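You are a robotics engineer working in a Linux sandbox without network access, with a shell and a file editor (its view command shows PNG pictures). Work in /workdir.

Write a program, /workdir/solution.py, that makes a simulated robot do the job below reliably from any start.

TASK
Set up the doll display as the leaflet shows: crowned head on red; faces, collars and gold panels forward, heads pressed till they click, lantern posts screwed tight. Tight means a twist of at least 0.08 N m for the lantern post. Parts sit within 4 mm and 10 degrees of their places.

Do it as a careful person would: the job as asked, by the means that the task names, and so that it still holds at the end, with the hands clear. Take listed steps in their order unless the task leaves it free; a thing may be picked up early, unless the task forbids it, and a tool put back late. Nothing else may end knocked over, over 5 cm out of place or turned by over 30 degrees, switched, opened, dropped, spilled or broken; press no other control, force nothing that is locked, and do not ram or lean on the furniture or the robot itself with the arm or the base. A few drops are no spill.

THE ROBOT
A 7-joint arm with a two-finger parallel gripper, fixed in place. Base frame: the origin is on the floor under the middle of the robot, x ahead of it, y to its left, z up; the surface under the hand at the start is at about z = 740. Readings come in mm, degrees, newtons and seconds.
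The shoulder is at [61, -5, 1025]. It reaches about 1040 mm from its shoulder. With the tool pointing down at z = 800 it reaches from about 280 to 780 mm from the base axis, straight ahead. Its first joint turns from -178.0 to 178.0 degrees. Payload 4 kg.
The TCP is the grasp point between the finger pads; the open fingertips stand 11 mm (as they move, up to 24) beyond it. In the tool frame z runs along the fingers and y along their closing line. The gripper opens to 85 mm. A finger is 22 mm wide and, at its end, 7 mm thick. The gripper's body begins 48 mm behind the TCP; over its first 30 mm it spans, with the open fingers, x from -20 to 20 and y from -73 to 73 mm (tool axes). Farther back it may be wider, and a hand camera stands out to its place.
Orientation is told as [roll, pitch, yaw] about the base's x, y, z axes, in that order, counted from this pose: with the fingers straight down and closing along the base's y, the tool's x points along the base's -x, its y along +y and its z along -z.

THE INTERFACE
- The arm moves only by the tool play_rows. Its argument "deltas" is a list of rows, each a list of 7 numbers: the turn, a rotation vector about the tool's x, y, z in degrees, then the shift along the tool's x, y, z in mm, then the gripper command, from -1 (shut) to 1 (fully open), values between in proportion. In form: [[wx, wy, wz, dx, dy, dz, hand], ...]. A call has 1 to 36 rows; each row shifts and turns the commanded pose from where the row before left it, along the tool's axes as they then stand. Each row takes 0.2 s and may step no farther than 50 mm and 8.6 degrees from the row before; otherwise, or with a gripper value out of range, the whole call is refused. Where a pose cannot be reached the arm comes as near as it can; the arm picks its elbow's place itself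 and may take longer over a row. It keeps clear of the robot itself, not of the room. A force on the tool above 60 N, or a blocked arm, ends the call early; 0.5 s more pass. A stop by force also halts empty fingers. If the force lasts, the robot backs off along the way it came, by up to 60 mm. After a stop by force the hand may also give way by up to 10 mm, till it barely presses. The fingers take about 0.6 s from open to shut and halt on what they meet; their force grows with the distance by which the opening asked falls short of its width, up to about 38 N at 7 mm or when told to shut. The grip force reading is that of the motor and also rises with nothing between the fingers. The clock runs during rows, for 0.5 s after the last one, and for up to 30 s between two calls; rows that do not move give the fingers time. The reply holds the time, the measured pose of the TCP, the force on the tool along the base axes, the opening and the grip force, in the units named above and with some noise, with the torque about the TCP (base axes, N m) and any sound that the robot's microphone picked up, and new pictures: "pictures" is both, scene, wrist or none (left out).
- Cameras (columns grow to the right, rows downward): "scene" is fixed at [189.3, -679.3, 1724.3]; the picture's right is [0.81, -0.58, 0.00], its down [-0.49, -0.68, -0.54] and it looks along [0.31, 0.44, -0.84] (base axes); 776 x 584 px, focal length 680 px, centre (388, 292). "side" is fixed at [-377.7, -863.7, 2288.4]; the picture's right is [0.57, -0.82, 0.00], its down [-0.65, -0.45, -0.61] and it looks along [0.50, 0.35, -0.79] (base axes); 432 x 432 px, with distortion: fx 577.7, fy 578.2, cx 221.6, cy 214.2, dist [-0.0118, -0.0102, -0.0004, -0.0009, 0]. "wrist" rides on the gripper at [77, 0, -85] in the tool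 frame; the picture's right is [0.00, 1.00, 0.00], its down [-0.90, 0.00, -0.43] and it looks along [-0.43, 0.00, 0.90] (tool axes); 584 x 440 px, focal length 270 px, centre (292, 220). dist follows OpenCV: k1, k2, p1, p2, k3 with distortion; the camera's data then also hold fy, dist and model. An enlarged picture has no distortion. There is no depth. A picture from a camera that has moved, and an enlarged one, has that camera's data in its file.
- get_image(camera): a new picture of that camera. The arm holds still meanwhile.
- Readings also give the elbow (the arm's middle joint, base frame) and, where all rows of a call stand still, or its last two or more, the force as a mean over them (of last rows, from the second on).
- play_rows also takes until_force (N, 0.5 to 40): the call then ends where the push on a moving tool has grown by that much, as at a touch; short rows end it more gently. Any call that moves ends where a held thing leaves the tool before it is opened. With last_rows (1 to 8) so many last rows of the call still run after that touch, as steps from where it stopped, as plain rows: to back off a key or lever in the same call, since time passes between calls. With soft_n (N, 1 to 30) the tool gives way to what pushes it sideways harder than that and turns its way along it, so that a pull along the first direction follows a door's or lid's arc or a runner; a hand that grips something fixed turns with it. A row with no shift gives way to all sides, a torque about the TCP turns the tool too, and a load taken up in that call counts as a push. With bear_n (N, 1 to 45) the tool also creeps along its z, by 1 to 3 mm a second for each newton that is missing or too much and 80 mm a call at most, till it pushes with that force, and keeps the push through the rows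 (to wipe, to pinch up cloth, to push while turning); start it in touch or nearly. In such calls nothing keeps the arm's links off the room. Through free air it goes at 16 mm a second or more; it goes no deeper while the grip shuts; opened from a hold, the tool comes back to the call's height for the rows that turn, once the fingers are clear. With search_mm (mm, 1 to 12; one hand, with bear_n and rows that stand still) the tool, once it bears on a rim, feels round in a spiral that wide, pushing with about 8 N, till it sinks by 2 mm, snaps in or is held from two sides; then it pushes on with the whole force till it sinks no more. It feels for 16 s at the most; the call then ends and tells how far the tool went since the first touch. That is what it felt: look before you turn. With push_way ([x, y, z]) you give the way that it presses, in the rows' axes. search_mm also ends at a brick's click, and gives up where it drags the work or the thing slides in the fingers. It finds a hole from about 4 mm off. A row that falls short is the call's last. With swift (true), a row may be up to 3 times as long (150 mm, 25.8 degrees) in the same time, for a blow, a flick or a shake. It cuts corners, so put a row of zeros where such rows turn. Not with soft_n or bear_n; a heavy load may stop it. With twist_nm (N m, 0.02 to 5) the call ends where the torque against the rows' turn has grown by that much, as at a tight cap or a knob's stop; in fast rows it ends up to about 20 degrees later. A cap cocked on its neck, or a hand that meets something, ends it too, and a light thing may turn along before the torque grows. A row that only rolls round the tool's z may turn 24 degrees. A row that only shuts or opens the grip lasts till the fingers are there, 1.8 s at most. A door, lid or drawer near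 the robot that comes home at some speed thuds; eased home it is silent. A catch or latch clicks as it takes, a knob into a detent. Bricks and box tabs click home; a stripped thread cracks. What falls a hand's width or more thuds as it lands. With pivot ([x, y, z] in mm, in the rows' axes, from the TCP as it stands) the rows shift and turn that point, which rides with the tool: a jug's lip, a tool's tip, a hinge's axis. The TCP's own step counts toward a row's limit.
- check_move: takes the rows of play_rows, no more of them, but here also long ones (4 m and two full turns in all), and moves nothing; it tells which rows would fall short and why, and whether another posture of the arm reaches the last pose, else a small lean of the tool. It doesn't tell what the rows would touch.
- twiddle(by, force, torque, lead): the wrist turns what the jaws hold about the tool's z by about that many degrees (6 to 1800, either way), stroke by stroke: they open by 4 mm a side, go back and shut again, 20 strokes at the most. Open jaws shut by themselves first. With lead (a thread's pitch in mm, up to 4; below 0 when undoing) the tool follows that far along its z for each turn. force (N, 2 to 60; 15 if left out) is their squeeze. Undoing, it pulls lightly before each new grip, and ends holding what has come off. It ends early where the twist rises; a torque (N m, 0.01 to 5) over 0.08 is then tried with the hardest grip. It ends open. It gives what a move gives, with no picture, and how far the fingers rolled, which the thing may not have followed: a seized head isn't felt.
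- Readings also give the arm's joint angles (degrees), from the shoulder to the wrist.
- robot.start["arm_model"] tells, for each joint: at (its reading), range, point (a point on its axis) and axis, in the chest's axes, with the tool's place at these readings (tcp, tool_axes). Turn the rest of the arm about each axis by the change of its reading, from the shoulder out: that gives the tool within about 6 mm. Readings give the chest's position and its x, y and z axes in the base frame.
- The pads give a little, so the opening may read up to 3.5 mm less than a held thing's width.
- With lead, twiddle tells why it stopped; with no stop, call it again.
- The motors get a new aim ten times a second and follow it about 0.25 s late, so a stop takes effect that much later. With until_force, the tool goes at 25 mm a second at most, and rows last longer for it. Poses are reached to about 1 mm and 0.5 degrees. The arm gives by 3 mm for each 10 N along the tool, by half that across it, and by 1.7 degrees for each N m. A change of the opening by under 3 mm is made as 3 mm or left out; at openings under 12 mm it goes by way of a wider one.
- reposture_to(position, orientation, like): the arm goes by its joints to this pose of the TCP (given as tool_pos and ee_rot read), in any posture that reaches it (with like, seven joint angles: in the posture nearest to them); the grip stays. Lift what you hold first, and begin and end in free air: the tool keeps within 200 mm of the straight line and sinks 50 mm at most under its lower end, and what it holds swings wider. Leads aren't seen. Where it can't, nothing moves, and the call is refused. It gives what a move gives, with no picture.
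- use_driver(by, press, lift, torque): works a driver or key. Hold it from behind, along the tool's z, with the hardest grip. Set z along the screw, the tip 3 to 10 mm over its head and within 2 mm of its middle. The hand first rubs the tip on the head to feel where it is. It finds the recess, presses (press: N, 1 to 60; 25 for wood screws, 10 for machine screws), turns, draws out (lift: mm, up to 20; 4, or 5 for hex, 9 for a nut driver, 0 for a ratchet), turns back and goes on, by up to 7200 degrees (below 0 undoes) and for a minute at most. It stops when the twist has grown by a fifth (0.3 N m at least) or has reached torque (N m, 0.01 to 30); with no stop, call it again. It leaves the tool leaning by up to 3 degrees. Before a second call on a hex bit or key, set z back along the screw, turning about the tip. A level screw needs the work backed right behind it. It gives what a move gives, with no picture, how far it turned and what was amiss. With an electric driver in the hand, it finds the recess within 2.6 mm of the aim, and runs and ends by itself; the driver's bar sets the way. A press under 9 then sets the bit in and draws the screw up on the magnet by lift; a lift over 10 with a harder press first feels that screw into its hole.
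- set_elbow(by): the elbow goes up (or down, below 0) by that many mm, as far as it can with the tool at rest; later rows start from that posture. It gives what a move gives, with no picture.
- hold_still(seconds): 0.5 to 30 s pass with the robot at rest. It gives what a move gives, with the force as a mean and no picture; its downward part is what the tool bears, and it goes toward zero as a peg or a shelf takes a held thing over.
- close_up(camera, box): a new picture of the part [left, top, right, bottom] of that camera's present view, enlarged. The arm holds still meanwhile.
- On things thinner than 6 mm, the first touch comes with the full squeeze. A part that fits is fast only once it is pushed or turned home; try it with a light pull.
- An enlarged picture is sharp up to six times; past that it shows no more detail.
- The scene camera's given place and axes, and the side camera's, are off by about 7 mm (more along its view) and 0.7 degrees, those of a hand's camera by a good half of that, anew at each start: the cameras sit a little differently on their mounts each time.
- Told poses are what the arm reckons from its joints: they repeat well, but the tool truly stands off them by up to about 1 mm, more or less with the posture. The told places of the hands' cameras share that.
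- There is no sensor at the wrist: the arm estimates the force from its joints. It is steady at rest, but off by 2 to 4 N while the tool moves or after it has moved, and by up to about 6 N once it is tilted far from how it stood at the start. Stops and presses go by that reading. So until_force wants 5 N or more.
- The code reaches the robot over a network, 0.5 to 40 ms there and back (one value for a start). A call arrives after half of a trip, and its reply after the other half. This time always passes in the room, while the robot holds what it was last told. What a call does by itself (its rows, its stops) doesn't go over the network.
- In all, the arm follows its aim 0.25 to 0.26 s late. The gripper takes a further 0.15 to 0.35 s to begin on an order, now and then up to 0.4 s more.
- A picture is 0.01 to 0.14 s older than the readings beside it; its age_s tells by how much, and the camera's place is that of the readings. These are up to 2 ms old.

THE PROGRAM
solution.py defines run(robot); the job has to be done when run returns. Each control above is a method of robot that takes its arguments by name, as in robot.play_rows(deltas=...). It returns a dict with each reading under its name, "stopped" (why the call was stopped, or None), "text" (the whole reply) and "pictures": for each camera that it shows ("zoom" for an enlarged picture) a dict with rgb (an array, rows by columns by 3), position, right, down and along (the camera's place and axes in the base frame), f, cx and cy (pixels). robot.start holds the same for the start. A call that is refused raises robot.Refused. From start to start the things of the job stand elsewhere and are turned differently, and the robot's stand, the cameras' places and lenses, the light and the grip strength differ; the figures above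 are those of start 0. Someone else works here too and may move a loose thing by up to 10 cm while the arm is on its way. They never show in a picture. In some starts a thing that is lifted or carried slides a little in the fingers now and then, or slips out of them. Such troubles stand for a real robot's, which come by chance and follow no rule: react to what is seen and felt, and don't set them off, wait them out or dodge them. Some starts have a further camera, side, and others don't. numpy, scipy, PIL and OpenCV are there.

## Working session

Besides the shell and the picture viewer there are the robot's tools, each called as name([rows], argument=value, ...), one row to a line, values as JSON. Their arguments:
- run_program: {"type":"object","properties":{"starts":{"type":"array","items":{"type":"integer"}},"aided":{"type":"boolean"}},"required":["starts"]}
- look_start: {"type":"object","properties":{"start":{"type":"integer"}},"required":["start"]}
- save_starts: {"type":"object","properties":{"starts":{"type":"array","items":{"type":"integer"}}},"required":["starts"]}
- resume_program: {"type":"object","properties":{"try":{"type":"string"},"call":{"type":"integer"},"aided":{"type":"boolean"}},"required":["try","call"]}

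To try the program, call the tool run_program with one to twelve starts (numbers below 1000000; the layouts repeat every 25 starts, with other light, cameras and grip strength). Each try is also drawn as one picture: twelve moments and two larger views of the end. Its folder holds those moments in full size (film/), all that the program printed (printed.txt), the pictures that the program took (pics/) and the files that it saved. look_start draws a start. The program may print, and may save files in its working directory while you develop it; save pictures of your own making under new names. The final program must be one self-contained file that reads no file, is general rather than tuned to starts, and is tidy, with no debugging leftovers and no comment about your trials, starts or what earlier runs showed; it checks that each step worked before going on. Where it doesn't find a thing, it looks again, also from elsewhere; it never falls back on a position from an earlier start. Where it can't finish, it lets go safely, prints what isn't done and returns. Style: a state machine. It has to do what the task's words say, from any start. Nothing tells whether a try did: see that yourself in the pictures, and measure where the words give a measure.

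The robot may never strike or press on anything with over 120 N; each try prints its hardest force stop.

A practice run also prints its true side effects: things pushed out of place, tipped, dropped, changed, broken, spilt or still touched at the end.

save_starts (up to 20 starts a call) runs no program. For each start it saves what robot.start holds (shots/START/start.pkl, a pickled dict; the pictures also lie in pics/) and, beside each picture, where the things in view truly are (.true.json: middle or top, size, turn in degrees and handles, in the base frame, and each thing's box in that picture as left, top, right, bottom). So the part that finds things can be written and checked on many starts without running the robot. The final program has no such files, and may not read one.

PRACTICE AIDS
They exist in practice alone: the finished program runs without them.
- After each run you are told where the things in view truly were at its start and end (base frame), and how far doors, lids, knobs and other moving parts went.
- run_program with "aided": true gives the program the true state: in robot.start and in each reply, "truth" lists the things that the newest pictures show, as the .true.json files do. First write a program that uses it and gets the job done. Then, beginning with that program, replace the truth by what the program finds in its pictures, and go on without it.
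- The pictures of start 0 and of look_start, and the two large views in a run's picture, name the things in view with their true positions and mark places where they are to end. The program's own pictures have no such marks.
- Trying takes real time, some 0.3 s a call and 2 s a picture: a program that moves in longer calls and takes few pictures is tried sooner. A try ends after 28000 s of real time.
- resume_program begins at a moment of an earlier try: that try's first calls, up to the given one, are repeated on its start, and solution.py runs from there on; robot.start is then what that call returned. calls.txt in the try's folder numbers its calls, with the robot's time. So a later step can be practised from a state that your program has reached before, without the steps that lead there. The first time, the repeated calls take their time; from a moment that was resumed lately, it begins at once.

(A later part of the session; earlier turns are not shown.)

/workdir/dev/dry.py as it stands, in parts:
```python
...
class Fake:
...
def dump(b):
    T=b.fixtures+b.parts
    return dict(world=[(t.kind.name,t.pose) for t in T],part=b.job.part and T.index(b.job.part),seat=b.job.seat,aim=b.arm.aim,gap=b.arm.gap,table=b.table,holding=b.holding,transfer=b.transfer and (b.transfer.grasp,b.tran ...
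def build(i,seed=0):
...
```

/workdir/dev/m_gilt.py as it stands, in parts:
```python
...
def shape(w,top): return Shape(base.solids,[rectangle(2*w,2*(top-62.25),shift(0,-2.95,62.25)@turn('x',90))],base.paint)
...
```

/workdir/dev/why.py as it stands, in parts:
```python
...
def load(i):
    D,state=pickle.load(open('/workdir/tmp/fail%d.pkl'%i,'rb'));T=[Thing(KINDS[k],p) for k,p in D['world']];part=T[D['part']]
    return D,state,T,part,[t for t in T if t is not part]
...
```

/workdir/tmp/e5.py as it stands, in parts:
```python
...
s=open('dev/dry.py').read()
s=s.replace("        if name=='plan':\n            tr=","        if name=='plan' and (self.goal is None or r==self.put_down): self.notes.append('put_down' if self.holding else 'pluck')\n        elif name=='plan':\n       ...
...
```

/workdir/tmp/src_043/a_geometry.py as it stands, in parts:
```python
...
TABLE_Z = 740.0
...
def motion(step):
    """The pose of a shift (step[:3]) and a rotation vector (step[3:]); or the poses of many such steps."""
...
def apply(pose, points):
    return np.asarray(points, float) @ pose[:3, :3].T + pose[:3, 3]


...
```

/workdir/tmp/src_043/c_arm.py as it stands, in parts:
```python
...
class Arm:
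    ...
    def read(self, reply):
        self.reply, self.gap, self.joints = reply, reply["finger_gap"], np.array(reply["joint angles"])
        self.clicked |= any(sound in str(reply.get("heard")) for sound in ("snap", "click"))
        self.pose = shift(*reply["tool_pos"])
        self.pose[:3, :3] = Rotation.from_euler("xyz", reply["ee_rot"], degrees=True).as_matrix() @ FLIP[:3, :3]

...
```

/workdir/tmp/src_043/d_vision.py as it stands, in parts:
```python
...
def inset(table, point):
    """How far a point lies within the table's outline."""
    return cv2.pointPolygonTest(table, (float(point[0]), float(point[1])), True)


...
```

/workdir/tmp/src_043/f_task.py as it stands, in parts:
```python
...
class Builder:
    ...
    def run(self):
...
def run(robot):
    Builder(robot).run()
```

```bash
cd /workdir; for r in 041_start256 036_start205 028_start34 030_start105 041_start270; do echo "=== $r"; cat runs/$r/printed.txt | head -8; grep -n -B14 -A6 "slipped\|HEARD thud" runs/$r/log.txt | cut -c1-170 | head -44; done
```

```text
=== 041_start256
capped head: it slipped out of the fingers
capped head: it or the plinth was not found
capped head: it or the plinth was not found
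capped head: it or the plinth was not found
capped head: it or the plinth was not found
capped head: it or the plinth was not found
capped head: it or the plinth was not found
capped head: it or the plinth was not found
242- 368   606 == verify red body
243- 369   606   fit plinth q=0.7 view [369] moved [-0.1 -0.2  0.  -0.   0.   0.2]
244- 370   606   fit red body q=0.94 view [370] moved [ 0.1  0.5 -1.2 -0.1 -0.5 -5.3]
245- 370   606 == choose 
246- 370   606 == plan capped head
247- 370   606   plan plinth w 29.4 gaps (36.4, 51.4) cost 11.2 tilt 61 33 cpu 0.2
248- 370   606 == approach capped head
249- 372   613     set_e   F [0.0, 1.0, 0.4] Tz 0.08 gap 36.4 q3 19.1 [  48   60   19   92   34   71 -145]  
250- 373   614   best_fit capped head q=0.69 view [373] moved [ 0.3 -0.1 -0.4  1.3 -0.4  0.3]
251- 374   614   pinpoint capped head q=0.76 view [374] moved [-0.1 -0.1  0.1  0.1 -1.  -0.2]
252- 374   614 == grip capped head
253- 377   617     play_ 9.0  F [0.1, 0.0, 3.1] Tz 0.12 gap 36.4 q3 18.2   
254- 378   618     play_   F [0.2, 0.0, 3.1] Tz 0.1 gap 28.8 q3 18.2   
255- 379   620 == carry capped head
256: 380   620     play_   F [-1.2, 0.3, 0.7] Tz 0.04 gap 0.0 q3 16.9  HEARD thud stopped in row 16: the held thing left the tool; t
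257: 380   624   !! Trouble('it slipped out of the fingers') 
258- 380   624 == recover capped head
259: 381   624     play_   F [-1.7, -0.9, -0.7] Tz 0.02 gap 10.9 q3 16.9  HEARD thud, thud, thud, thud 
260- 381   626 == search capped head
261- 383   631     play_   F [-1.5, -0.4, -0.1] Tz -0.01 gap 85.1 q3 -35.1   
262- 390   644     set_e   F [-1.6, 0.1, 0.1] Tz -0.16 gap 85.1 q3 -17.7 [-38  51 -18  55 -16  75  19]  
263- 445   711     set_e   F [-1.2, 0.1, -0.6] Tz -0.02 gap 85.1 q3 11.5 [ -8  51  12  48 -10  72   5]  
264- 449   715     set_e   F [-0.7, -0.1, 1.7] Tz 0.01 gap 85.1 q3 15.0 [ 11  60  15  40  17  79 -17]  
265- 469   733   lost ['capped head'] askew [] cpu 24.6 mount [-1.3  0.2 -4.3 -0.  -0.1  0.2]
=== 036_start205
green tree: it could not be made out in the fingers
green tree: it met nothing where its seat is
green tree: it or the plinth was not found
green tree: it or the plinth was not found
green tree: it or the plinth was not found
green tree: it or the plinth was not found
green tree: it or the plinth was not found
green tree: it or the plinth was not found
323- 401   648   best_fit plinth q=0.69 view [401] moved [-0.2 -0.1  0.  -0.   0.  -0.1]
324- 402   648   fit_held green tree q=0.43 view [402] moved [-30.4  -1.2  -0.1   0.8 -26.7  -0. ]
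325- 402   648 == plan green tree
326- 402   648   plan plinth w 40 gaps (62, 62) cost 0.4 tilt 18 9 cpu 0.0
327- 402   648 == carry green tree
328- 404   652   best_fit plinth q=0.69 view [404] moved [ 0.2  0.1 -0.  -0.   0.   0. ]
329- 405   652   fit_held green tree q=0.49 view [405] moved [ 0.3  0.  -0.5 -0.2  0.4 -0. ]
330- 405   652 == insert green tree
331- 406   652     play_ 14.0 [ 0.1 -0.4 19.2 -0.1 -0.  -0.2] F [3.0, -0.5, 2.0] Tz 0.01 gap 38.9 q3 -15.4   
332- 408   655     play_ 7.0 [ 0.4  0.1 -2.9 -0.1 -0.   0.3] F [2.0, -0.5, 1.9] Tz -0.11 gap 38.9 q3 -15.1   
333- 409   657     play_ 7.0 [ 0.3 -0.1 -8.6 -0.1  0.   0.3] F [1.9, -1.5, 2.3] Tz -0.04 gap 38.9 q3 -15.0   
334- 410   660 == put_down green tree
335- 412   664     play_ 7.0 [  1.7 299.7 -60.1   0.5   1.3 -83. ] F [1.4, -0.4, 0.0] Tz 0.05 gap 38.9 q3 11.3   
336- 413   670     play_   F [1.6, -0.5, 0.1] Tz 0.05 gap 50.4 q3 11.3   
337: 414   670     play_   F [1.8, -0.9, -0.2] Tz -0.15 gap 50.4 q3 12.1  HEARD thud 
338- 414   672 == search green tree
339- 416   675     play_   F [3.6, 0.6, 3.1] Tz 0.2 gap 85.1 q3 -15.3   
340- 489   770     set_e   F [-0.2, -0.5, -0.6] Tz -0.01 gap 85.1 q3 7.9 [-10  56   8  47  27  68 -21]  
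341- 500   779   lost ['green tree'] askew [] cpu 20.1 mount [ 3.3 -3.8 -8.4 -0.  -0.   0.2]
342- 500   779 == choose 
343- 500   779   !! Trouble('it or the plinth was not found') 
=== 028_start34
the lantern globe has been moved
mat: the fingers did not close on it as they should
the mat has been moved
lantern globe: it did not go into its place
lantern globe: it did not go into its place
lantern globe: it did not go into its place
lantern globe: it did not go into its place
lantern globe: it did not go into its place
530- 744  1013 == recover lantern globe
531- 745  1014 == choose 
532- 745  1014 == plan lantern globe
533- 745  1014   plan plinth w 42 gaps (64, 64) cost 2.0 tilt 40 40 cpu 0.0
534- 745  1014 == carry lantern globe
535- 747  1015   best_fit plinth q=0.77 view [747] moved [ 0.   0.4 -0.  -0.  -0.  -0. ]
536- 748  1015   fit_held lantern globe q=0.39 view [748] moved [ 4.7 -1.4 -7.4 -0.3 10.3  0.2]
537- 748  1015 == plan lantern globe
538- 748  1015   plan plinth w 42 gaps (64, 64) cost 2.7 tilt 40 51 cpu 0.0
539- 748  1015 == carry lantern globe
540- 750  1024   best_fit plinth q=0.61 view [750] moved [ 0.9 -1.7  0.  -0.   0.   0. ]
541- 751  1024   fit_held lantern globe q=0.45 view [751] moved [ 0.5 -0.1 -0.1 -0.1 -0.3  0.1]
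542- 751  1024 == insert lantern globe
543- 754  1026     play_ 7.0 [-2.3 -2.3 13.6 -0.6  0.1 -0.3] F [-0.9, -1.9, 2.4] Tz -0.08 gap 33.7 q3 -19.2  stopped in row 6: the force on the tool changed by
544: 754  1028   !! Trouble('it slipped out of the fingers') 
545- 754  1028 == recover lantern globe
546- 755  1028     play_   F [0.1, -0.9, -0.3] Tz -0.15 gap 45.1 q3 -19.5  
547: 756  1029     play_   F [0.5, -2.1, -3.0] Tz -0.3 gap 45.1 q3 -20.1 HEARD thud 
548- 756  1030 == search lantern globe
549- 758  1037     play_   F [0.6, -1.4, -0.2] Tz -0.04 gap 85.1 q3 14.5  
550- 781  1061   lost ['lantern globe'] cpu 1.9 mount [ 4.1 -0.3  8.3  0.1  0.6  0.2]
551- 781  1061 == choose 
552- 781  1061   !! Trouble('it or the plinth was not found') 
553- 781  1061 == recover lantern globe
=== 030_start105
capped head: it slipped out of the fingers
The display is set up.
211- 309   510 == plan capped head
212- 309   510   plan plinth w 29.4 gaps (51.4, 51.4) cost 6.9 tilt 33 60 cpu 0.1
213- 309   510 == approach capped head
214- 311   515   best_fit capped head q=0.67 view [311] moved [-0.2 -0.1 -0.8 -2.   3.1 -0. ]
215- 312   515   pinpoint capped head q=0.77 view [312] moved [-0.3 -0.7  0.2 -0.5  1.   0.1]
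216- 312   515 == plan capped head
217- 312   515   plan plinth w 29.4 gaps (51.4, 51.4) cost 6.6 tilt 31 60 cpu 0.1
218- 312   515 == approach capped head
219- 314   516   best_fit capped head q=0.68 view [314] moved [ 0.5  0.3 -0.1  0.1 -1.   0. ]
220- 315   516   pinpoint capped head q=0.77 view [315] moved [-0.  -0.2  0.4 -0.2  1.2  0.1]
221- 315   516 == grip capped head
222- 318   518     play_ 9.0  F [-1.7, -0.5, 0.5] Tz -0.2 gap 51.5 q3 16.6   
223- 319   520     play_   F [-1.7, -0.5, 0.6] Tz -0.19 gap 28.9 q3 16.6   
224- 320   522     play_   F [-0.6, 0.3, -0.1] Tz -0.07 gap 0.0 q3 16.9   stopped in row 3: the held thing left the tool; th
225: 320   523   !! Trouble('it slipped out of the fingers') 
226- 320   523 == recover capped head
227- 321   523     play_   F [-0.2, 0.6, -0.3] Tz 0.01 gap 10.9 q3 16.9   
228- 321   524 == search capped head
229- 323   526     play_   F [-1.4, 1.0, 0.3] Tz -0.03 gap 85.0 q3 16.3   
230- 324   528   lost [] cpu 1.8 mount [ 3.4  2.6  1.3 -0.1  0.4  0.3]
231- 324   528 == choose 
=== 041_start270
the red body has been moved
lantern post: it slipped out of the fingers
The display is set up.
124- 195   318 == insert lantern post
125- 196   318     play_ 14.0 [-0.4  1.6  0.1 -0.2  0.1 -0. ] F [-1.4, 1.2, -1.3] Tz 0.14 gap 14.0 q3 -17.2   
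126- 198   321     play_ 7.0 [ 0.5  0.6 -0.3  0.1 -0.  -0. ] F [-0.3, -0.2, 3.2] Tz 0.14 gap 14.0 q3 -17.3   
127- 198   322 == release lantern post
128- 199   322     play_   F [0.2, 1.2, -1.3] Tz 0.18 gap 35.2 q3 -17.3   
129- 200   324 == plan lantern post
130- 200   324   plan plinth w 13.4 gaps (35.4, 35.4) cost 7.6 tilt 31 60 cpu 0.3
131- 200   324 == approach lantern post
132- 202   332     set_e   F [0.1, 1.3, -2.0] Tz 0.15 gap 35.2 q3 -7.2 [ 68  66  -7  43 -23  82 115]  
133- 203   335   best_fit lantern post q=0.62 view [203] moved [-1.2 -1.3 -0.   0.   0.   0.2]
134- 204   335   pinpoint lantern post q=0.72 view [204] moved [ 0.   0.1  0.2 -0.   0.  -0.2]
135- 204   335 == grip lantern post
136- 207   337     play_ 9.0  F [-1.3, 2.0, -2.4] Tz 0.19 gap 35.2 q3 -7.9   
137- 208   338     play_   F [-1.3, 1.9, -2.2] Tz 0.19 gap 13.7 q3 -7.9   
138: 209   341   !! Trouble('it slipped out of the fingers') 
139- 209   341 == recover lantern post
140- 210   341     play_   F [-0.1, 1.8, -1.5] Tz 0.25 gap 12.7 q3 -6.8   
141- 210   342 == search lantern post
142- 212   346     play_   F [1.0, 1.4, -1.7] Tz 0.2 gap 85.2 q3 11.8   
143- 226   361   found lantern post [160.5 623.9 751.6] lean 92 hd -13  [220, 223, 226]
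144- 226   361   pinpoint lantern post q=0.71 view [220, 223, 226] moved [-0.  -0.   0.1  0.   0.   0. ]
```

```bash
cd /workdir/dev; cat > t_height.py <<'E'
import sys
A=sys.argv[1:]; sys.argv=sys.argv[:1]; __name__='x'
exec(open('dry.py').read())
REC=[]
_p=Fake.play_rows
def play_rows(s,deltas,until_force=None,**k):
    b=s.b
    if b.holding and b.state in('carry','grip','put_down','recover'):
        T=s.T
        for d in deltas:
            T2=T@motion(np.r_[d[3:6],d[:3]]);c=apply(T2@b.job.part.place,b.job.kind.shape.centre);c0=apply(T@b.job.part.place,b.job.kind.shape.centre)
            REC.append((b.layout,b.job.kind.name,b.job.states,c[2]-TABLE_Z,np.linalg.norm((c-c0)[:2])*5,inset(b.table,c)));T=T2
    return _p(s,deltas,until_force,**k)
Fake.play_rows=play_rows
pr=print;print=lambda *a,**k:None
for i in map(int,A):
    b=build(i);b.run()
pickle.dump(REC,open('/tmp/h%s.pkl'%A[0],'wb'))
E
(python t_height.py 0 2 6 8 10 12 & python t_height.py 1 3 5 7 9 11; wait); python - <<'E'
import pickle,numpy as np
R=pickle.load(open('/tmp/h0.pkl','rb'))+pickle.load(open('/tmp/h1.pkl','rb'))
for k in sorted({r[1] for r in R}):
    a=np.array([r[3:] for r in R if r[1]==k])
    print('%-14s rows/start %5.1f height p10/50/90/max'%(k,len(a)/12),np.percentile(a[:,0],[10,50,90,100]).round(),'speed p50/90',np.percentile(a[:,1],[50,90]).round(),'inset min/p10',np.percentile(a[:,2],[0,10]).round())
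E
```

```text
blue body      rows/start  25.4 height p10/50/90/max [ 77. 107. 172. 184.] speed p50/90 [ 46. 148.] inset min/p10 [ 79. 164.]
capped head    rows/start  37.8 height p10/50/90/max [ 66. 129. 179. 275.] speed p50/90 [ 66. 148.] inset min/p10 [ 30. 138.]
crowned head   rows/start  44.2 height p10/50/90/max [ 69. 125. 166. 255.] speed p50/90 [ 35. 104.] inset min/p10 [ 82. 127.]
green tree     rows/start  22.2 height p10/50/90/max [ 90. 143. 210. 295.] speed p50/90 [104. 195.] inset min/p10 [ 40. 190.]
lantern globe  rows/start  37.4 height p10/50/90/max [ 54. 140. 169. 201.] speed p50/90 [107. 202.] inset min/p10 [43. 91.]
lantern post   rows/start  74.2 height p10/50/90/max [ 58. 101. 139. 273.] speed p50/90 [ 70. 161.] inset min/p10 [ 43. 105.]
mat            rows/start  44.5 height p10/50/90/max [ 62. 106. 167. 209.] speed p50/90 [ 62. 174.] inset min/p10 [ 72. 121.]
pink tree      rows/start  16.5 height p10/50/90/max [ 71. 125. 191. 259.] speed p50/90 [ 81. 173.] inset min/p10 [ 39. 157.]
red body       rows/start  23.6 height p10/50/90/max [ 77. 112. 134. 184.] speed p50/90 [ 43. 157.] inset min/p10 [ 53. 118.]
screen panel   rows/start  67.8 height p10/50/90/max [117. 163. 247. 320.] speed p50/90 [ 58. 175.] inset min/p10 [-31. 211.]
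tub            rows/start  31.6 height p10/50/90/max [ 50.  98. 104. 163.] speed p50/90 [150. 204.] inset min/p10 [ 42. 130.]
```

run_program(starts=[600,601,603,604,606,609,611,612,614,618,623,624])

```text
start 600: the program ran to its end; ended at 812 s after 510 calls; force stops 0; side effects: none; picture: runs/044_start600/film.png
truly, at the start (base frame, mm): doll plinth middle [561.0, -25.0, 768.0], turned -93.0 degrees; screen panel middle [524.0, 215.0, 806.0], turned -91.0 degrees; screen panel middle [574.0, 215.0, 806.0], turned -91.0 degrees; screen panel middle [624.0, 214.0, 806.0], turned -91.0 degrees; rush mat middle [399.0, -148.0, 747.0], turned -124.0 degrees; blue doll body middle [461.0, 369.0, 761.0], turned -107.0 degrees; tree tub middle [471.0, -246.0, 753.0], turned -126.0 degrees; green toy tree middle [642.0, -446.0, 775.0], turned 40.0 degrees; lantern globe middle [743.0, -135.0, 757.0], turned 59.0 degrees; rush mat middle [373.0, 174.0, 747.0], turned -149.0 degrees; red doll body middle [612.0, 368.0, 761.0], turned -112.0 degrees; tree tub middle [379.0, -289.0, 753.0], turned -85.0 degrees; pink toy tree middle [413.0, -52.0, 775.0], turned 61.0 degrees; lantern globe middle [341.0, -32.0, 757.0], turned -2.0 degrees; capped doll head middle [447.0, -441.0, 754.0], turned 18.0 degrees; lantern post middle [643.0, -355.0, 752.0], turned 171.0 degrees
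truly, at the end (base frame, mm): doll plinth middle [561.0, -24.0, 768.0], turned -94.0 degrees; screen panel middle [611.0, -116.0, 826.0], turned -113.0 degrees; screen panel middle [633.0, -29.0, 826.0], turned -94.0 degrees; screen panel middle [622.0, 61.0, 826.0], turned -74.0 degrees; rush mat middle [571.0, 17.0, 771.0], turned -94.0 degrees; blue doll body middle [571.0, 17.0, 799.0], turned -94.0 degrees; tree tub middle [506.0, 62.0, 777.0], turned -88.0 degrees; green toy tree middle [506.0, 62.0, 809.0], turned 142.0 degrees; lantern globe middle [561.0, 110.0, 845.0], turned 76.0 degrees; rush mat middle [566.0, -66.0, 771.0], turned 86.0 degrees; red doll body middle [566.0, -67.0, 799.0], turned -94.0 degrees; tree tub middle [496.0, -102.0, 777.0], turned -63.0 degrees; pink toy tree middle [496.0, -102.0, 809.0], turned 58.0 degrees; lantern globe middle [544.0, -156.0, 845.0], turned -69.0 degrees; capped doll head middle [571.0, 17.0, 840.0], turned -93.0 degrees; lantern post middle [561.0, 109.0, 806.0], turned -60.0 degrees
The display is set up.

start 601: the program ran to its end; ended at 780 s after 499 calls; force stops 0; side effects: none; picture: runs/044_start601/film.png
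truly, at the start (base frame, mm): doll plinth middle [582.0, 120.0, 768.0], turned -89.0 degrees; screen panel middle [660.0, 386.0, 806.0], turned -106.0 degrees; screen panel middle [708.0, 372.0, 806.0], turned -106.0 degrees; screen panel middle [756.0, 359.0, 806.0], turned -106.0 degrees; rush mat middle [518.0, 449.0, 747.0], turned -138.0 degrees; blue doll body middle [469.0, 357.0, 761.0], turned -150.0 degrees; tree tub middle [442.0, 119.0, 753.0], turned 95.0 degrees; green toy tree middle [464.0, -340.0, 775.0], turned 54.0 degrees; lantern globe middle [362.0, -47.0, 757.0], turned 1.0 degrees; rush mat middle [383.0, 254.0, 747.0], turned 29.0 degrees; red doll body middle [350.0, 355.0, 761.0], turned -130.0 degrees; tree tub middle [434.0, -178.0, 753.0], turned -170.0 degrees; pink toy tree middle [640.0, -247.0, 775.0], turned 126.0 degrees; lantern globe middle [438.0, -113.0, 757.0], turned 149.0 degrees; capped doll head middle [726.0, 118.0, 754.0], turned 80.0 degrees; lantern post middle [554.0, -293.0, 752.0], turned -80.0 degrees
truly, at the end (base frame, mm): doll plinth middle [582.0, 120.0, 768.0], turned -90.0 degrees; screen panel middle [636.0, 32.0, 827.0], turned -110.0 degrees; screen panel middle [654.0, 119.0, 826.0], turned -90.0 degrees; screen panel middle [637.0, 208.0, 826.0], turned -70.0 degrees; rush mat middle [589.0, 162.0, 771.0], turned -90.0 degrees; blue doll body middle [589.0, 162.0, 799.0], turned -89.0 degrees; tree tub middle [522.0, 38.0, 777.0], turned 86.0 degrees; green toy tree middle [522.0, 202.0, 809.0], turned 123.0 degrees; lantern globe middle [574.0, -13.0, 845.0], turned -16.0 degrees; rush mat middle [590.0, 78.0, 771.0], turned 91.0 degrees; red doll body middle [590.0, 78.0, 799.0], turned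 -91.0 degrees; tree tub middle [522.0, 202.0, 777.0], turned -126.0 degrees; pink toy tree middle [523.0, 38.0, 809.0], turned 160.0 degrees; lantern globe middle [573.0, 253.0, 845.0], turned -161.0 degrees; capped doll head middle [589.0, 162.0, 840.0], turned -89.0 degrees; lantern post middle [573.0, 253.0, 806.0], turned 120.0 degrees
The display is set up.

start 603: the program ran to its end; ended at 860 s after 531 calls; force stops 0; side effects: none; picture: runs/044_start603/film.png
truly, at the start (base frame, mm): doll plinth middle [412.0, 379.0, 768.0], turned -44.0 degrees; screen panel middle [199.0, 545.0, 806.0], turned -23.0 degrees; screen panel middle [218.0, 591.0, 806.0], turned -23.0 degrees; screen panel middle [237.0, 637.0, 806.0], turned -23.0 degrees; rush mat middle [538.0, 615.0, 747.0], turned 108.0 degrees; blue doll body middle [254.0, 310.0, 761.0], turned 166.0 degrees; tree tub middle [604.0, -41.0, 753.0], turned 4.0 degrees; green toy tree middle [709.0, 116.0, 775.0], turned 100.0 degrees; lantern globe middle [494.0, 37.0, 757.0], turned -153.0 degrees; rush mat middle [57.0, 557.0, 747.0], turned 45.0 degrees; red doll body middle [185.0, 404.0, 761.0], turned 122.0 degrees; tree tub middle [336.0, 141.0, 753.0], turned 73.0 degrees; pink toy tree middle [646.0, 338.0, 775.0], turned -167.0 degrees; lantern globe middle [285.0, 218.0, 757.0], turned -78.0 degrees; capped doll head middle [509.0, 183.0, 754.0], turned 111.0 degrees; lantern post middle [401.0, 195.0, 752.0], turned 163.0 degrees
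truly, at the end (base frame, mm): doll plinth middle [412.0, 379.0, 768.0], turned -44.0 degrees; screen panel middle [514.0, 357.0, 826.0], turned -64.0 degrees; screen panel middle [462.0, 430.0, 826.0], turned -44.0 degrees; screen panel middle [388.0, 480.0, 826.0], turned -24.0 degrees; rush mat middle [387.0, 414.0, 771.0], turned 136.0 degrees; blue doll body middle [388.0, 414.0, 799.0], turned -43.0 degrees; tree tub middle [311.0, 393.0, 777.0], turned 69.0 degrees; green toy tree middle [311.0, 393.0, 809.0], turned 140.0 degrees; lantern globe middle [311.0, 466.0, 845.0], turned -101.0 degrees; rush mat middle [448.0, 355.0, 771.0], turned -44.0 degrees; red doll body middle [448.0, 355.0, 799.0], turned -44.0 degrees; tree tub middle [430.0, 279.0, 777.0], turned 74.0 degrees; pink toy tree middle [430.0, 279.0, 809.0], turned -156.0 degrees; lantern globe middle [502.0, 280.0, 845.0], turned -53.0 degrees; capped doll head middle [388.0, 414.0, 840.0], turned -43.0 degrees; lantern post middle [311.0, 465.0, 806.0], turned -31.0 degrees
The display is set up.

start 604: the program ran to its end; ended at 824 s after 542 calls; force stops 0; side effects: none; picture: runs/044_start604/film.png
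truly, at the start (base frame, mm): doll plinth middle [605.0, 120.0, 768.0], turned -90.0 degrees; screen panel middle [560.0, 356.0, 806.0], turned -83.0 degrees; screen panel middle [610.0, 362.0, 806.0], turned -83.0 degrees; screen panel middle [660.0, 367.0, 806.0], turned -83.0 degrees; rush mat middle [459.0, 201.0, 747.0], turned -12.0 degrees; blue doll body middle [412.0, 472.0, 761.0], turned -85.0 degrees; tree tub middle [374.0, -99.0, 753.0], turned -82.0 degrees; green toy tree middle [768.0, 2.0, 775.0], turned -60.0 degrees; lantern globe middle [763.0, -141.0, 757.0], turned 91.0 degrees; rush mat middle [530.0, 498.0, 747.0], turned 177.0 degrees; red doll body middle [660.0, 487.0, 761.0], turned -91.0 degrees; tree tub middle [453.0, -117.0, 753.0], turned -105.0 degrees; pink toy tree middle [754.0, 216.0, 775.0], turned -105.0 degrees; lantern globe middle [417.0, -18.0, 757.0], turned -134.0 degrees; capped doll head middle [506.0, -293.0, 754.0], turned 170.0 degrees; lantern post middle [633.0, -232.0, 752.0], turned -15.0 degrees
truly, at the end (base frame, mm): doll plinth middle [605.0, 123.0, 768.0], turned -91.0 degrees; screen panel middle [660.0, 34.0, 826.0], turned -111.0 degrees; screen panel middle [677.0, 122.0, 826.0], turned -91.0 degrees; screen panel middle [662.0, 211.0, 826.0], turned -70.0 degrees; rush mat middle [613.0, 81.0, 771.0], turned 90.0 degrees; blue doll body middle [614.0, 165.0, 799.0], turned -91.0 degrees; tree tub middle [544.0, 41.0, 777.0], turned -57.0 degrees; green toy tree middle [546.0, 206.0, 809.0], turned 14.0 degrees; lantern globe middle [598.0, 256.0, 845.0], turned 151.0 degrees; rush mat middle [614.0, 165.0, 771.0], turned -90.0 degrees; red doll body middle [613.0, 81.0, 799.0], turned -91.0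 degrees; tree tub middle [546.0, 206.0, 777.0], turned -63.0 degrees; pink toy tree middle [544.0, 41.0, 809.0], turned -157.0 degrees; lantern globe middle [595.0, -10.0, 845.0], turned -169.0 degrees; capped doll head middle [614.0, 165.0, 840.0], turned -90.0 degrees; lantern post middle [598.0, 256.0, 806.0], turned -66.0 degrees
The display is set up.

start 606: the program ran to its end; ended at 915 s after 591 calls; force stops 0; side effects: none; picture: runs/044_start606/film.png
truly, at the start (base frame, mm): doll plinth middle [695.0, 178.0, 768.0], turned -168.0 degrees; screen panel middle [537.0, 400.0, 806.0], turned -87.0 degrees; screen panel middle [587.0, 403.0, 806.0], turned -87.0 degrees; screen panel middle [637.0, 405.0, 806.0], turned -87.0 degrees; rush mat middle [811.0, 412.0, 747.0], turned 119.0 degrees; blue doll body middle [696.0, 511.0, 761.0], turned 177.0 degrees; tree tub middle [570.0, -258.0, 753.0], turned 17.0 degrees; green toy tree middle [677.0, -251.0, 775.0], turned 96.0 degrees; lantern globe middle [438.0, -86.0, 757.0], turned -129.0 degrees; rush mat middle [429.0, 468.0, 747.0], turned 28.0 degrees; red doll body middle [648.0, 0.0, 761.0], turned -155.0 degrees; tree tub middle [518.0, -102.0, 753.0], turned -129.0 degrees; pink toy tree middle [385.0, 70.0, 775.0], turned -177.0 degrees; lantern globe middle [470.0, -322.0, 757.0], turned -151.0 degrees; capped doll head middle [482.0, 18.0, 754.0], turned 67.0 degrees; lantern post middle [503.0, -216.0, 752.0], turned -83.0 degrees
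truly, at the end (base frame, mm): doll plinth middle [694.0, 179.0, 768.0], turned -168.0 degrees; screen panel middle [619.0, 107.0, 826.0], turned 172.0 degrees; screen panel middle [708.0, 108.0, 826.0], turned -168.0 degrees; screen panel middle [791.0, 141.0, 826.0], turned -148.0 degrees; rush mat middle [737.0, 180.0, 771.0], turned -168.0 degrees; blue doll body middle [737.0, 179.0, 799.0], turned -169.0 degrees; tree tub middle [763.0, 254.0, 777.0], turned 118.0 degrees; green toy tree middle [763.0, 254.0, 809.0], turned 177.0 degrees; lantern globe middle [562.0, 160.0, 845.0], turned -65.0 degrees; rush mat middle [655.0, 163.0, 771.0], turned 11.0 degrees; red doll body middle [655.0, 162.0, 799.0], turned -168.0 degrees; tree tub middle [602.0, 221.0, 777.0], turned -91.0 degrees; pink toy tree middle [603.0, 221.0, 809.0], turned -114.0 degrees; lantern globe middle [823.0, 213.0, 845.0], turned -172.0 degrees; capped doll head middle [737.0, 179.0, 840.0], turned -167.0 degrees; lantern post middle [823.0, 213.0, 806.0], turned 147.0 degrees
the red body has been moved
The display is set up.

start 609: the program ran to its end; ended at 876 s after 582 calls; force stops 0; side effects: none; picture: runs/044_start609/film.png
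truly, at the start (base frame, mm): doll plinth middle [549.0, 46.0, 768.0], turned -7.0 degrees; screen panel middle [680.0, 278.0, 806.0], turned -96.0 degrees; screen panel middle [730.0, 273.0, 806.0], turned -96.0 degrees; screen panel middle [780.0, 268.0, 806.0], turned -96.0 degrees; rush mat middle [493.0, 270.0, 747.0], turned -49.0 degrees; blue doll body middle [522.0, 421.0, 761.0], turned -154.0 degrees; tree tub middle [744.0, -105.0, 753.0], turned -7.0 degrees; green toy tree middle [759.0, 143.0, 775.0], turned 108.0 degrees; lantern globe middle [395.0, -293.0, 757.0], turned -134.0 degrees; rush mat middle [678.0, 402.0, 747.0], turned 143.0 degrees; red doll body middle [403.0, 228.0, 761.0], turned -97.0 degrees; tree tub middle [538.0, -108.0, 753.0], turned 102.0 degrees; pink toy tree middle [658.0, -284.0, 775.0], turned 47.0 degrees; lantern globe middle [423.0, -123.0, 757.0], turned 36.0 degrees; capped doll head middle [632.0, -350.0, 754.0], turned 175.0 degrees; lantern post middle [739.0, -293.0, 752.0], turned 44.0 degrees
truly, at the end (base frame, mm): doll plinth middle [551.0, 44.0, 768.0], turned -8.0 degrees; screen panel middle [471.0, 110.0, 826.0], turned 12.0 degrees; screen panel middle [560.0, 115.0, 826.0], turned -7.0 degrees; screen panel middle [646.0, 87.0, 826.0], turned -28.0 degrees; rush mat middle [594.0, 46.0, 771.0], turned -7.0 degrees; blue doll body middle [511.0, 57.0, 799.0], turned -6.0 degrees; tree tub middle [463.0, -5.0, 777.0], turned -2.0 degrees; green toy tree middle [463.0, -5.0, 809.0], turned 12.0 degrees; lantern globe middle [418.0, 53.0, 845.0], turned -83.0 degrees; rush mat middle [511.0, 57.0, 771.0], turned -8.0 degrees; red doll body middle [594.0, 46.0, 799.0], turned -7.0 degrees;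 tree tub middle [625.0, -27.0, 777.0], turned 120.0 degrees; pink toy tree middle [626.0, -27.0, 809.0], turned 69.0 degrees; lantern globe middle [682.0, 18.0, 845.0], turned 139.0 degrees; capped doll head middle [511.0, 57.0, 840.0], turned -7.0 degrees; lantern post middle [419.0, 53.0, 806.0], turned -10.0 degrees
the lantern post has been moved
lantern post: the fingers did not close on it as they should
The display is set up.

start 611: the program ran to its end; ended at 1085 s after 696 calls; force stops 0; side effects: none; picture: runs/044_start611/film.png
truly, at the start (base frame, mm): doll plinth middle [605.0, -30.0, 768.0], turned -90.0 degrees; screen panel middle [555.0, 266.0, 806.0], turned -111.0 degrees; screen panel middle [601.0, 248.0, 806.0], turned -111.0 degrees; screen panel middle [648.0, 230.0, 806.0], turned -111.0 degrees; rush mat middle [448.0, 302.0, 747.0], turned 42.0 degrees; blue doll body middle [522.0, 442.0, 761.0], turned -144.0 degrees; tree tub middle [758.0, -110.0, 753.0], turned -92.0 degrees; green toy tree middle [384.0, -335.0, 775.0], turned 150.0 degrees; lantern globe middle [478.0, -461.0, 757.0], turned 87.0 degrees; rush mat middle [455.0, 85.0, 747.0], turned 50.0 degrees; red doll body middle [422.0, -19.0, 761.0], turned -143.0 degrees; tree tub middle [476.0, -325.0, 753.0], turned -99.0 degrees; pink toy tree middle [785.0, 9.0, 775.0], turned 7.0 degrees; lantern globe middle [472.0, -258.0, 757.0], turned -44.0 degrees; capped doll head middle [375.0, -264.0, 754.0], turned -19.0 degrees; lantern post middle [754.0, -400.0, 752.0], turned -90.0 degrees
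truly, at the end (base frame, mm): doll plinth middle [605.0, -29.0, 768.0], turned -90.0 degrees; screen panel middle [658.0, 58.0, 827.0], turned -70.0 degrees; screen panel middle [677.0, -29.0, 826.0], turned -90.0 degrees; screen panel middle [661.0, -118.0, 826.0], turned -110.0 degrees; rush mat middle [613.0, 13.0, 771.0], turned 90.0 degrees; blue doll body middle [613.0, 13.0, 799.0], turned -96.0 degrees; tree tub middle [545.0, 53.0, 777.0], turned -73.0 degrees; green toy tree middle [546.0, 53.0, 809.0], turned -157.0 degrees; lantern globe middle [597.0, 104.0, 845.0], turned 151.0 degrees; rush mat middle [613.0, -71.0, 771.0], turned -90.0 degrees; red doll body middle [613.0, -71.0, 799.0], turned -90.0 degrees; tree tub middle [545.0, -111.0, 777.0], turned -77.0 degrees; pink toy tree middle [545.0, -112.0, 809.0], turned -87.0 degrees; lantern globe middle [597.0, -163.0, 845.0], turned -34.0 degrees; capped doll head middle [613.0, 13.0, 840.0], turned -90.0 degrees; lantern post middle [597.0, 104.0, 806.0], turned -97.0 degrees
screen panel: it did not go into its place
screen panel: it does not sit in its place
The display is set up.

start 612: the program ran to its end; ended at 992 s after 618 calls; force stops 0; side effects: none; picture: runs/044_start612/film.png
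truly, at the start (base frame, mm): doll plinth middle [612.0, 32.0, 768.0], turned -89.0 degrees; screen panel middle [458.0, 282.0, 806.0], turned -81.0 degrees; screen panel middle [507.0, 290.0, 806.0], turned -81.0 degrees; screen panel middle [557.0, 297.0, 806.0], turned -81.0 degrees; rush mat middle [442.0, -65.0, 747.0], turned 73.0 degrees; blue doll body middle [778.0, 67.0, 761.0], turned 20.0 degrees; tree tub middle [421.0, 37.0, 753.0], turned 149.0 degrees; green toy tree middle [779.0, -34.0, 775.0], turned -49.0 degrees; lantern globe middle [423.0, -253.0, 757.0], turned 138.0 degrees; rush mat middle [680.0, 255.0, 747.0], turned 133.0 degrees; red doll body middle [539.0, 489.0, 761.0], turned -93.0 degrees; tree tub middle [545.0, -378.0, 753.0], turned 30.0 degrees; pink toy tree middle [751.0, -135.0, 775.0], turned 171.0 degrees; lantern globe middle [498.0, -271.0, 757.0], turned -177.0 degrees; capped doll head middle [726.0, -392.0, 754.0], turned -60.0 degrees; lantern post middle [442.0, -407.0, 752.0], turned -170.0 degrees
truly, at the end (base frame, mm): doll plinth middle [612.0, 32.0, 768.0], turned -89.0 degrees; screen panel middle [670.0, -56.0, 826.0], turned -109.0 degrees; screen panel middle [684.0, 33.0, 826.0], turned -89.0 degrees; screen panel middle [666.0, 121.0, 826.0], turned -69.0 degrees; rush mat middle [621.0, -10.0, 771.0], turned -89.0 degrees; blue doll body middle [619.0, 74.0, 799.0], turned -89.0 degrees; tree tub middle [554.0, -51.0, 777.0], turned 140.0 degrees; green toy tree middle [550.0, 112.0, 809.0], turned 26.0 degrees; lantern globe middle [606.0, -101.0, 845.0], turned 160.0 degrees; rush mat middle [619.0, 74.0, 771.0], turned -89.0 degrees; red doll body middle [621.0, -10.0, 799.0], turned -89.0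 degrees; tree tub middle [550.0, 112.0, 777.0], turned 67.0 degrees; pink toy tree middle [555.0, -51.0, 809.0], turned -178.0 degrees; lantern globe middle [602.0, 165.0, 845.0], turned -129.0 degrees; capped doll head middle [619.0, 74.0, 840.0], turned -90.0 degrees; lantern post middle [607.0, -101.0, 806.0], turned -119.0 degrees
capped head: it slipped out of the fingers
screen panel: it slipped out of the fingers
The display is set up.

start 614: the program ran to its end; ended at 953 s after 617 calls; force stops 0; side effects: none; picture: runs/044_start614/film.png
truly, at the start (base frame, mm): doll plinth middle [734.0, 67.0, 768.0], turned 168.0 degrees; screen panel middle [584.0, 313.0, 806.0], turned -78.0 degrees; screen panel middle [633.0, 323.0, 806.0], turned -78.0 degrees; screen panel middle [682.0, 333.0, 806.0], turned -78.0 degrees; rush mat middle [426.0, 153.0, 747.0], turned -150.0 degrees; blue doll body middle [413.0, 35.0, 761.0], turned -165.0 degrees; tree tub middle [465.0, -229.0, 753.0], turned -5.0 degrees; green toy tree middle [470.0, -295.0, 775.0], turned 32.0 degrees; lantern globe middle [593.0, -294.0, 757.0], turned -60.0 degrees; rush mat middle [777.0, 380.0, 747.0], turned 88.0 degrees; red doll body middle [458.0, 409.0, 761.0], turned 76.0 degrees; tree tub middle [672.0, -315.0, 753.0], turned 59.0 degrees; pink toy tree middle [516.0, -157.0, 775.0], turned -155.0 degrees; lantern globe middle [392.0, -84.0, 757.0], turned -118.0 degrees; capped doll head middle [773.0, -141.0, 754.0], turned 108.0 degrees; lantern post middle [541.0, -397.0, 752.0], turned 163.0 degrees
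truly, at the end (base frame, mm): doll plinth middle [733.0, 68.0, 768.0], turned 168.0 degrees; screen panel middle [636.0, 31.0, 826.0], turned 148.0 degrees; screen panel middle [718.0, -3.0, 826.0], turned 169.0 degrees; screen panel middle [808.0, -5.0, 826.0], turned -171.0 degrees; rush mat middle [690.0, 69.0, 771.0], turned 169.0 degrees; blue doll body middle [772.0, 52.0, 799.0], turned 169.0 degrees; tree tub middle [664.0, 143.0, 777.0], turned 70.0 degrees; green toy tree middle [826.0, 111.0, 809.0], turned 1.0 degrees; lantern globe middle [865.0, 49.0, 845.0], turned 38.0 degrees; rush mat middle [772.0, 52.0, 771.0], turned -12.0 degrees; red doll body middle [690.0, 69.0, 799.0], turned 167.0 degrees; tree tub middle [826.0, 111.0, 777.0], turned 46.0 degrees; pink toy tree middle [665.0, 143.0, 809.0], turned -140.0 degrees; lantern globe middle [604.0, 102.0, 845.0], turned -58.0 degrees; capped doll head middle [772.0, 52.0, 840.0], turned 172.0 degrees; lantern post middle [865.0, 49.0, 806.0], turned -116.0 degrees
The display is set up.

start 618: the program ran to its end; ended at 805 s after 533 calls; force stops 0; side effects: none; picture: runs/044_start618/film.png
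truly, at the start (base frame, mm): doll plinth middle [665.0, -43.0, 768.0], turned -88.0 degrees; screen panel middle [646.0, 258.0, 806.0], turned -81.0 degrees; screen panel middle [695.0, 266.0, 806.0], turned -81.0 degrees; screen panel middle [745.0, 273.0, 806.0], turned -81.0 degrees; rush mat middle [878.0, 11.0, 747.0], turned -148.0 degrees; blue doll body middle [543.0, 332.0, 761.0], turned -10.0 degrees; tree tub middle [830.0, -101.0, 753.0], turned -32.0 degrees; green toy tree middle [468.0, -442.0, 775.0], turned -94.0 degrees; lantern globe middle [426.0, -195.0, 757.0], turned -148.0 degrees; rush mat middle [481.0, 70.0, 747.0], turned 152.0 degrees; red doll body middle [560.0, 243.0, 761.0], turned 78.0 degrees; tree tub middle [557.0, -300.0, 753.0], turned -137.0 degrees; pink toy tree middle [508.0, -177.0, 775.0], turned 128.0 degrees; lantern globe middle [626.0, -469.0, 757.0], turned 144.0 degrees; capped doll head middle [462.0, -36.0, 754.0], turned 37.0 degrees; lantern post middle [533.0, -69.0, 752.0], turned 65.0 degrees
truly, at the end (base frame, mm): doll plinth middle [665.0, -43.0, 768.0], turned -88.0 degrees; screen panel middle [718.0, 47.0, 826.0], turned -68.0 degrees; screen panel middle [737.0, -40.0, 826.0], turned -88.0 degrees; screen panel middle [724.0, -129.0, 826.0], turned -108.0 degrees; rush mat middle [672.0, -1.0, 771.0], turned -88.0 degrees; blue doll body middle [671.0, -1.0, 799.0], turned -88.0 degrees; tree tub middle [602.0, 37.0, 777.0], turned 50.0 degrees; green toy tree middle [602.0, 37.0, 809.0], turned -47.0 degrees; lantern globe middle [661.0, -176.0, 845.0], turned -131.0 degrees; rush mat middle [674.0, -85.0, 771.0], turned 92.0 degrees; red doll body middle [674.0, -85.0, 799.0], turned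 -89.0 degrees; tree tub middle [607.0, -127.0, 777.0], turned -117.0 degrees; pink toy tree middle [607.0, -127.0, 809.0], turned 143.0 degrees; lantern globe middle [652.0, 89.0, 845.0], turned 173.0 degrees; capped doll head middle [671.0, -1.0, 840.0], turned -87.0 degrees; lantern post middle [652.0, 89.0, 806.0], turned 137.0 degrees
The display is set up.

start 623: the program ran to its end; ended at 816 s after 519 calls; force stops 0; side effects: none; picture: runs/044_start623/film.png
truly, at the start (base frame, mm): doll plinth middle [598.0, 63.0, 768.0], turned -91.0 degrees; screen panel middle [673.0, 302.0, 806.0], turned -77.0 degrees; screen panel middle [721.0, 313.0, 806.0], turned -77.0 degrees; screen panel middle [770.0, 324.0, 806.0], turned -77.0 degrees; rush mat middle [537.0, 303.0, 747.0], turned -125.0 degrees; blue doll body middle [511.0, 531.0, 761.0], turned 109.0 degrees; tree tub middle [486.0, -246.0, 753.0], turned -89.0 degrees; green toy tree middle [458.0, 46.0, 775.0], turned -176.0 degrees; lantern globe middle [379.0, 24.0, 757.0], turned -44.0 degrees; rush mat middle [418.0, 137.0, 747.0], turned 153.0 degrees; red doll body middle [566.0, 416.0, 761.0], turned 101.0 degrees; tree tub middle [432.0, -132.0, 753.0], turned 7.0 degrees; pink toy tree middle [764.0, -37.0, 775.0], turned -18.0 degrees; lantern globe middle [550.0, -314.0, 757.0], turned 150.0 degrees; capped doll head middle [725.0, -264.0, 754.0], turned 50.0 degrees; lantern post middle [395.0, -244.0, 751.0], turned 142.0 degrees
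truly, at the end (base frame, mm): doll plinth middle [598.0, 62.0, 768.0], turned -91.0 degrees; screen panel middle [652.0, -27.0, 826.0], turned -111.0 degrees; screen panel middle [670.0, 61.0, 826.0], turned -91.0 degrees; screen panel middle [654.0, 150.0, 826.0], turned -71.0 degrees; rush mat middle [606.0, 105.0, 771.0], turned -91.0 degrees; blue doll body middle [606.0, 104.0, 799.0], turned -90.0 degrees; tree tub middle [539.0, 145.0, 777.0], turned -44.0 degrees; green toy tree middle [538.0, 145.0, 809.0], turned -162.0 degrees; lantern globe middle [588.0, -71.0, 845.0], turned -21.0 degrees; rush mat middle [605.0, 21.0, 771.0], turned -91.0 degrees; red doll body middle [605.0, 21.0, 799.0], turned -91.0 degrees; tree tub middle [537.0, -19.0, 777.0], turned 29.0 degrees; pink toy tree middle [537.0, -19.0, 809.0], turned -17.0 degrees; lantern globe middle [591.0, 195.0, 845.0], turned -152.0 degrees; capped doll head middle [606.0, 104.0, 840.0], turned -89.0 degrees; lantern post middle [591.0, 196.0, 806.0], turned -83.0 degrees
The display is set up.

start 624: the program ran to its end; ended at 1460 s after 1033 calls; force stops 0; side effects: none; picture: runs/044_start624/film.png
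truly, at the start (base frame, mm): doll plinth middle [774.0, -9.0, 768.0], turned 89.0 degrees; screen panel middle [586.0, 249.0, 806.0], turned -92.0 degrees; screen panel middle [636.0, 247.0, 806.0], turned -92.0 degrees; screen panel middle [685.0, 245.0, 806.0], turned -92.0 degrees; rush mat middle [547.0, 120.0, 747.0], turned 6.0 degrees; blue doll body middle [478.0, 35.0, 761.0], turned 169.0 degrees; tree tub middle [736.0, -467.0, 753.0], turned 2.0 degrees; green toy tree middle [472.0, -312.0, 775.0], turned 37.0 degrees; lantern globe middle [626.0, 66.0, 757.0], turned -92.0 degrees; rush mat middle [477.0, 204.0, 747.0], turned -43.0 degrees; red doll body middle [545.0, -47.0, 761.0], turned 13.0 degrees; tree tub middle [438.0, -121.0, 753.0], turned 163.0 degrees; pink toy tree middle [631.0, -11.0, 775.0], turned 71.0 degrees; lantern globe middle [536.0, -131.0, 757.0], turned -116.0 degrees; capped doll head middle [632.0, -157.0, 754.0], turned -119.0 degrees; lantern post middle [553.0, -243.0, 752.0], turned -81.0 degrees
truly, at the end (base frame, mm): doll plinth middle [774.0, -8.0, 768.0], turned 88.0 degrees; screen panel middle [586.0, 249.0, 806.0], turned -92.0 degrees; screen panel middle [636.0, 247.0, 806.0], turned -92.0 degrees; screen panel middle [685.0, 245.0, 806.0], turned -92.0 degrees; rush mat middle [765.0, -50.0, 771.0], turned -92.0 degrees; blue doll body middle [765.0, -49.0, 799.0], turned 86.0 degrees; tree tub middle [831.0, -91.0, 777.0], turned 30.0 degrees; green toy tree middle [472.0, -312.0, 775.0], turned 37.0 degrees; lantern globe middle [626.0, 66.0, 757.0], turned -92.0 degrees; rush mat middle [767.0, 34.0, 771.0], turned 88.0 degrees; red doll body middle [767.0, 34.0, 799.0], turned 90.0 degrees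; tree tub middle [836.0, 73.0, 777.0], turned 81.0 degrees; pink toy tree middle [631.0, -11.0, 775.0], turned 71.0 degrees; lantern globe middle [536.0, -131.0, 757.0], turned -116.0 degrees; capped doll head middle [765.0, -49.0, 840.0], turned 88.0 degrees; lantern post middle [786.0, 125.0, 806.0], turned -106.0 degrees
the mat has been moved
crowned head: it slipped out of the fingers
crowned head: it or the plinth was not found
crowned head: it or the plinth was not found
crowned head: it or the plinth was not found
crowned head: it or the plinth was not found
crowned head: it or the plinth was not found
crowned head: it or the plinth was not found
crowned head: it or the plinth was not found
crowned head: it or the plinth was not found
crowned head: it or the plinth was not found
Not done: crowned head, lantern globe, lantern globe, green tree, pink tree, screen panel, screen panel, screen panel
```

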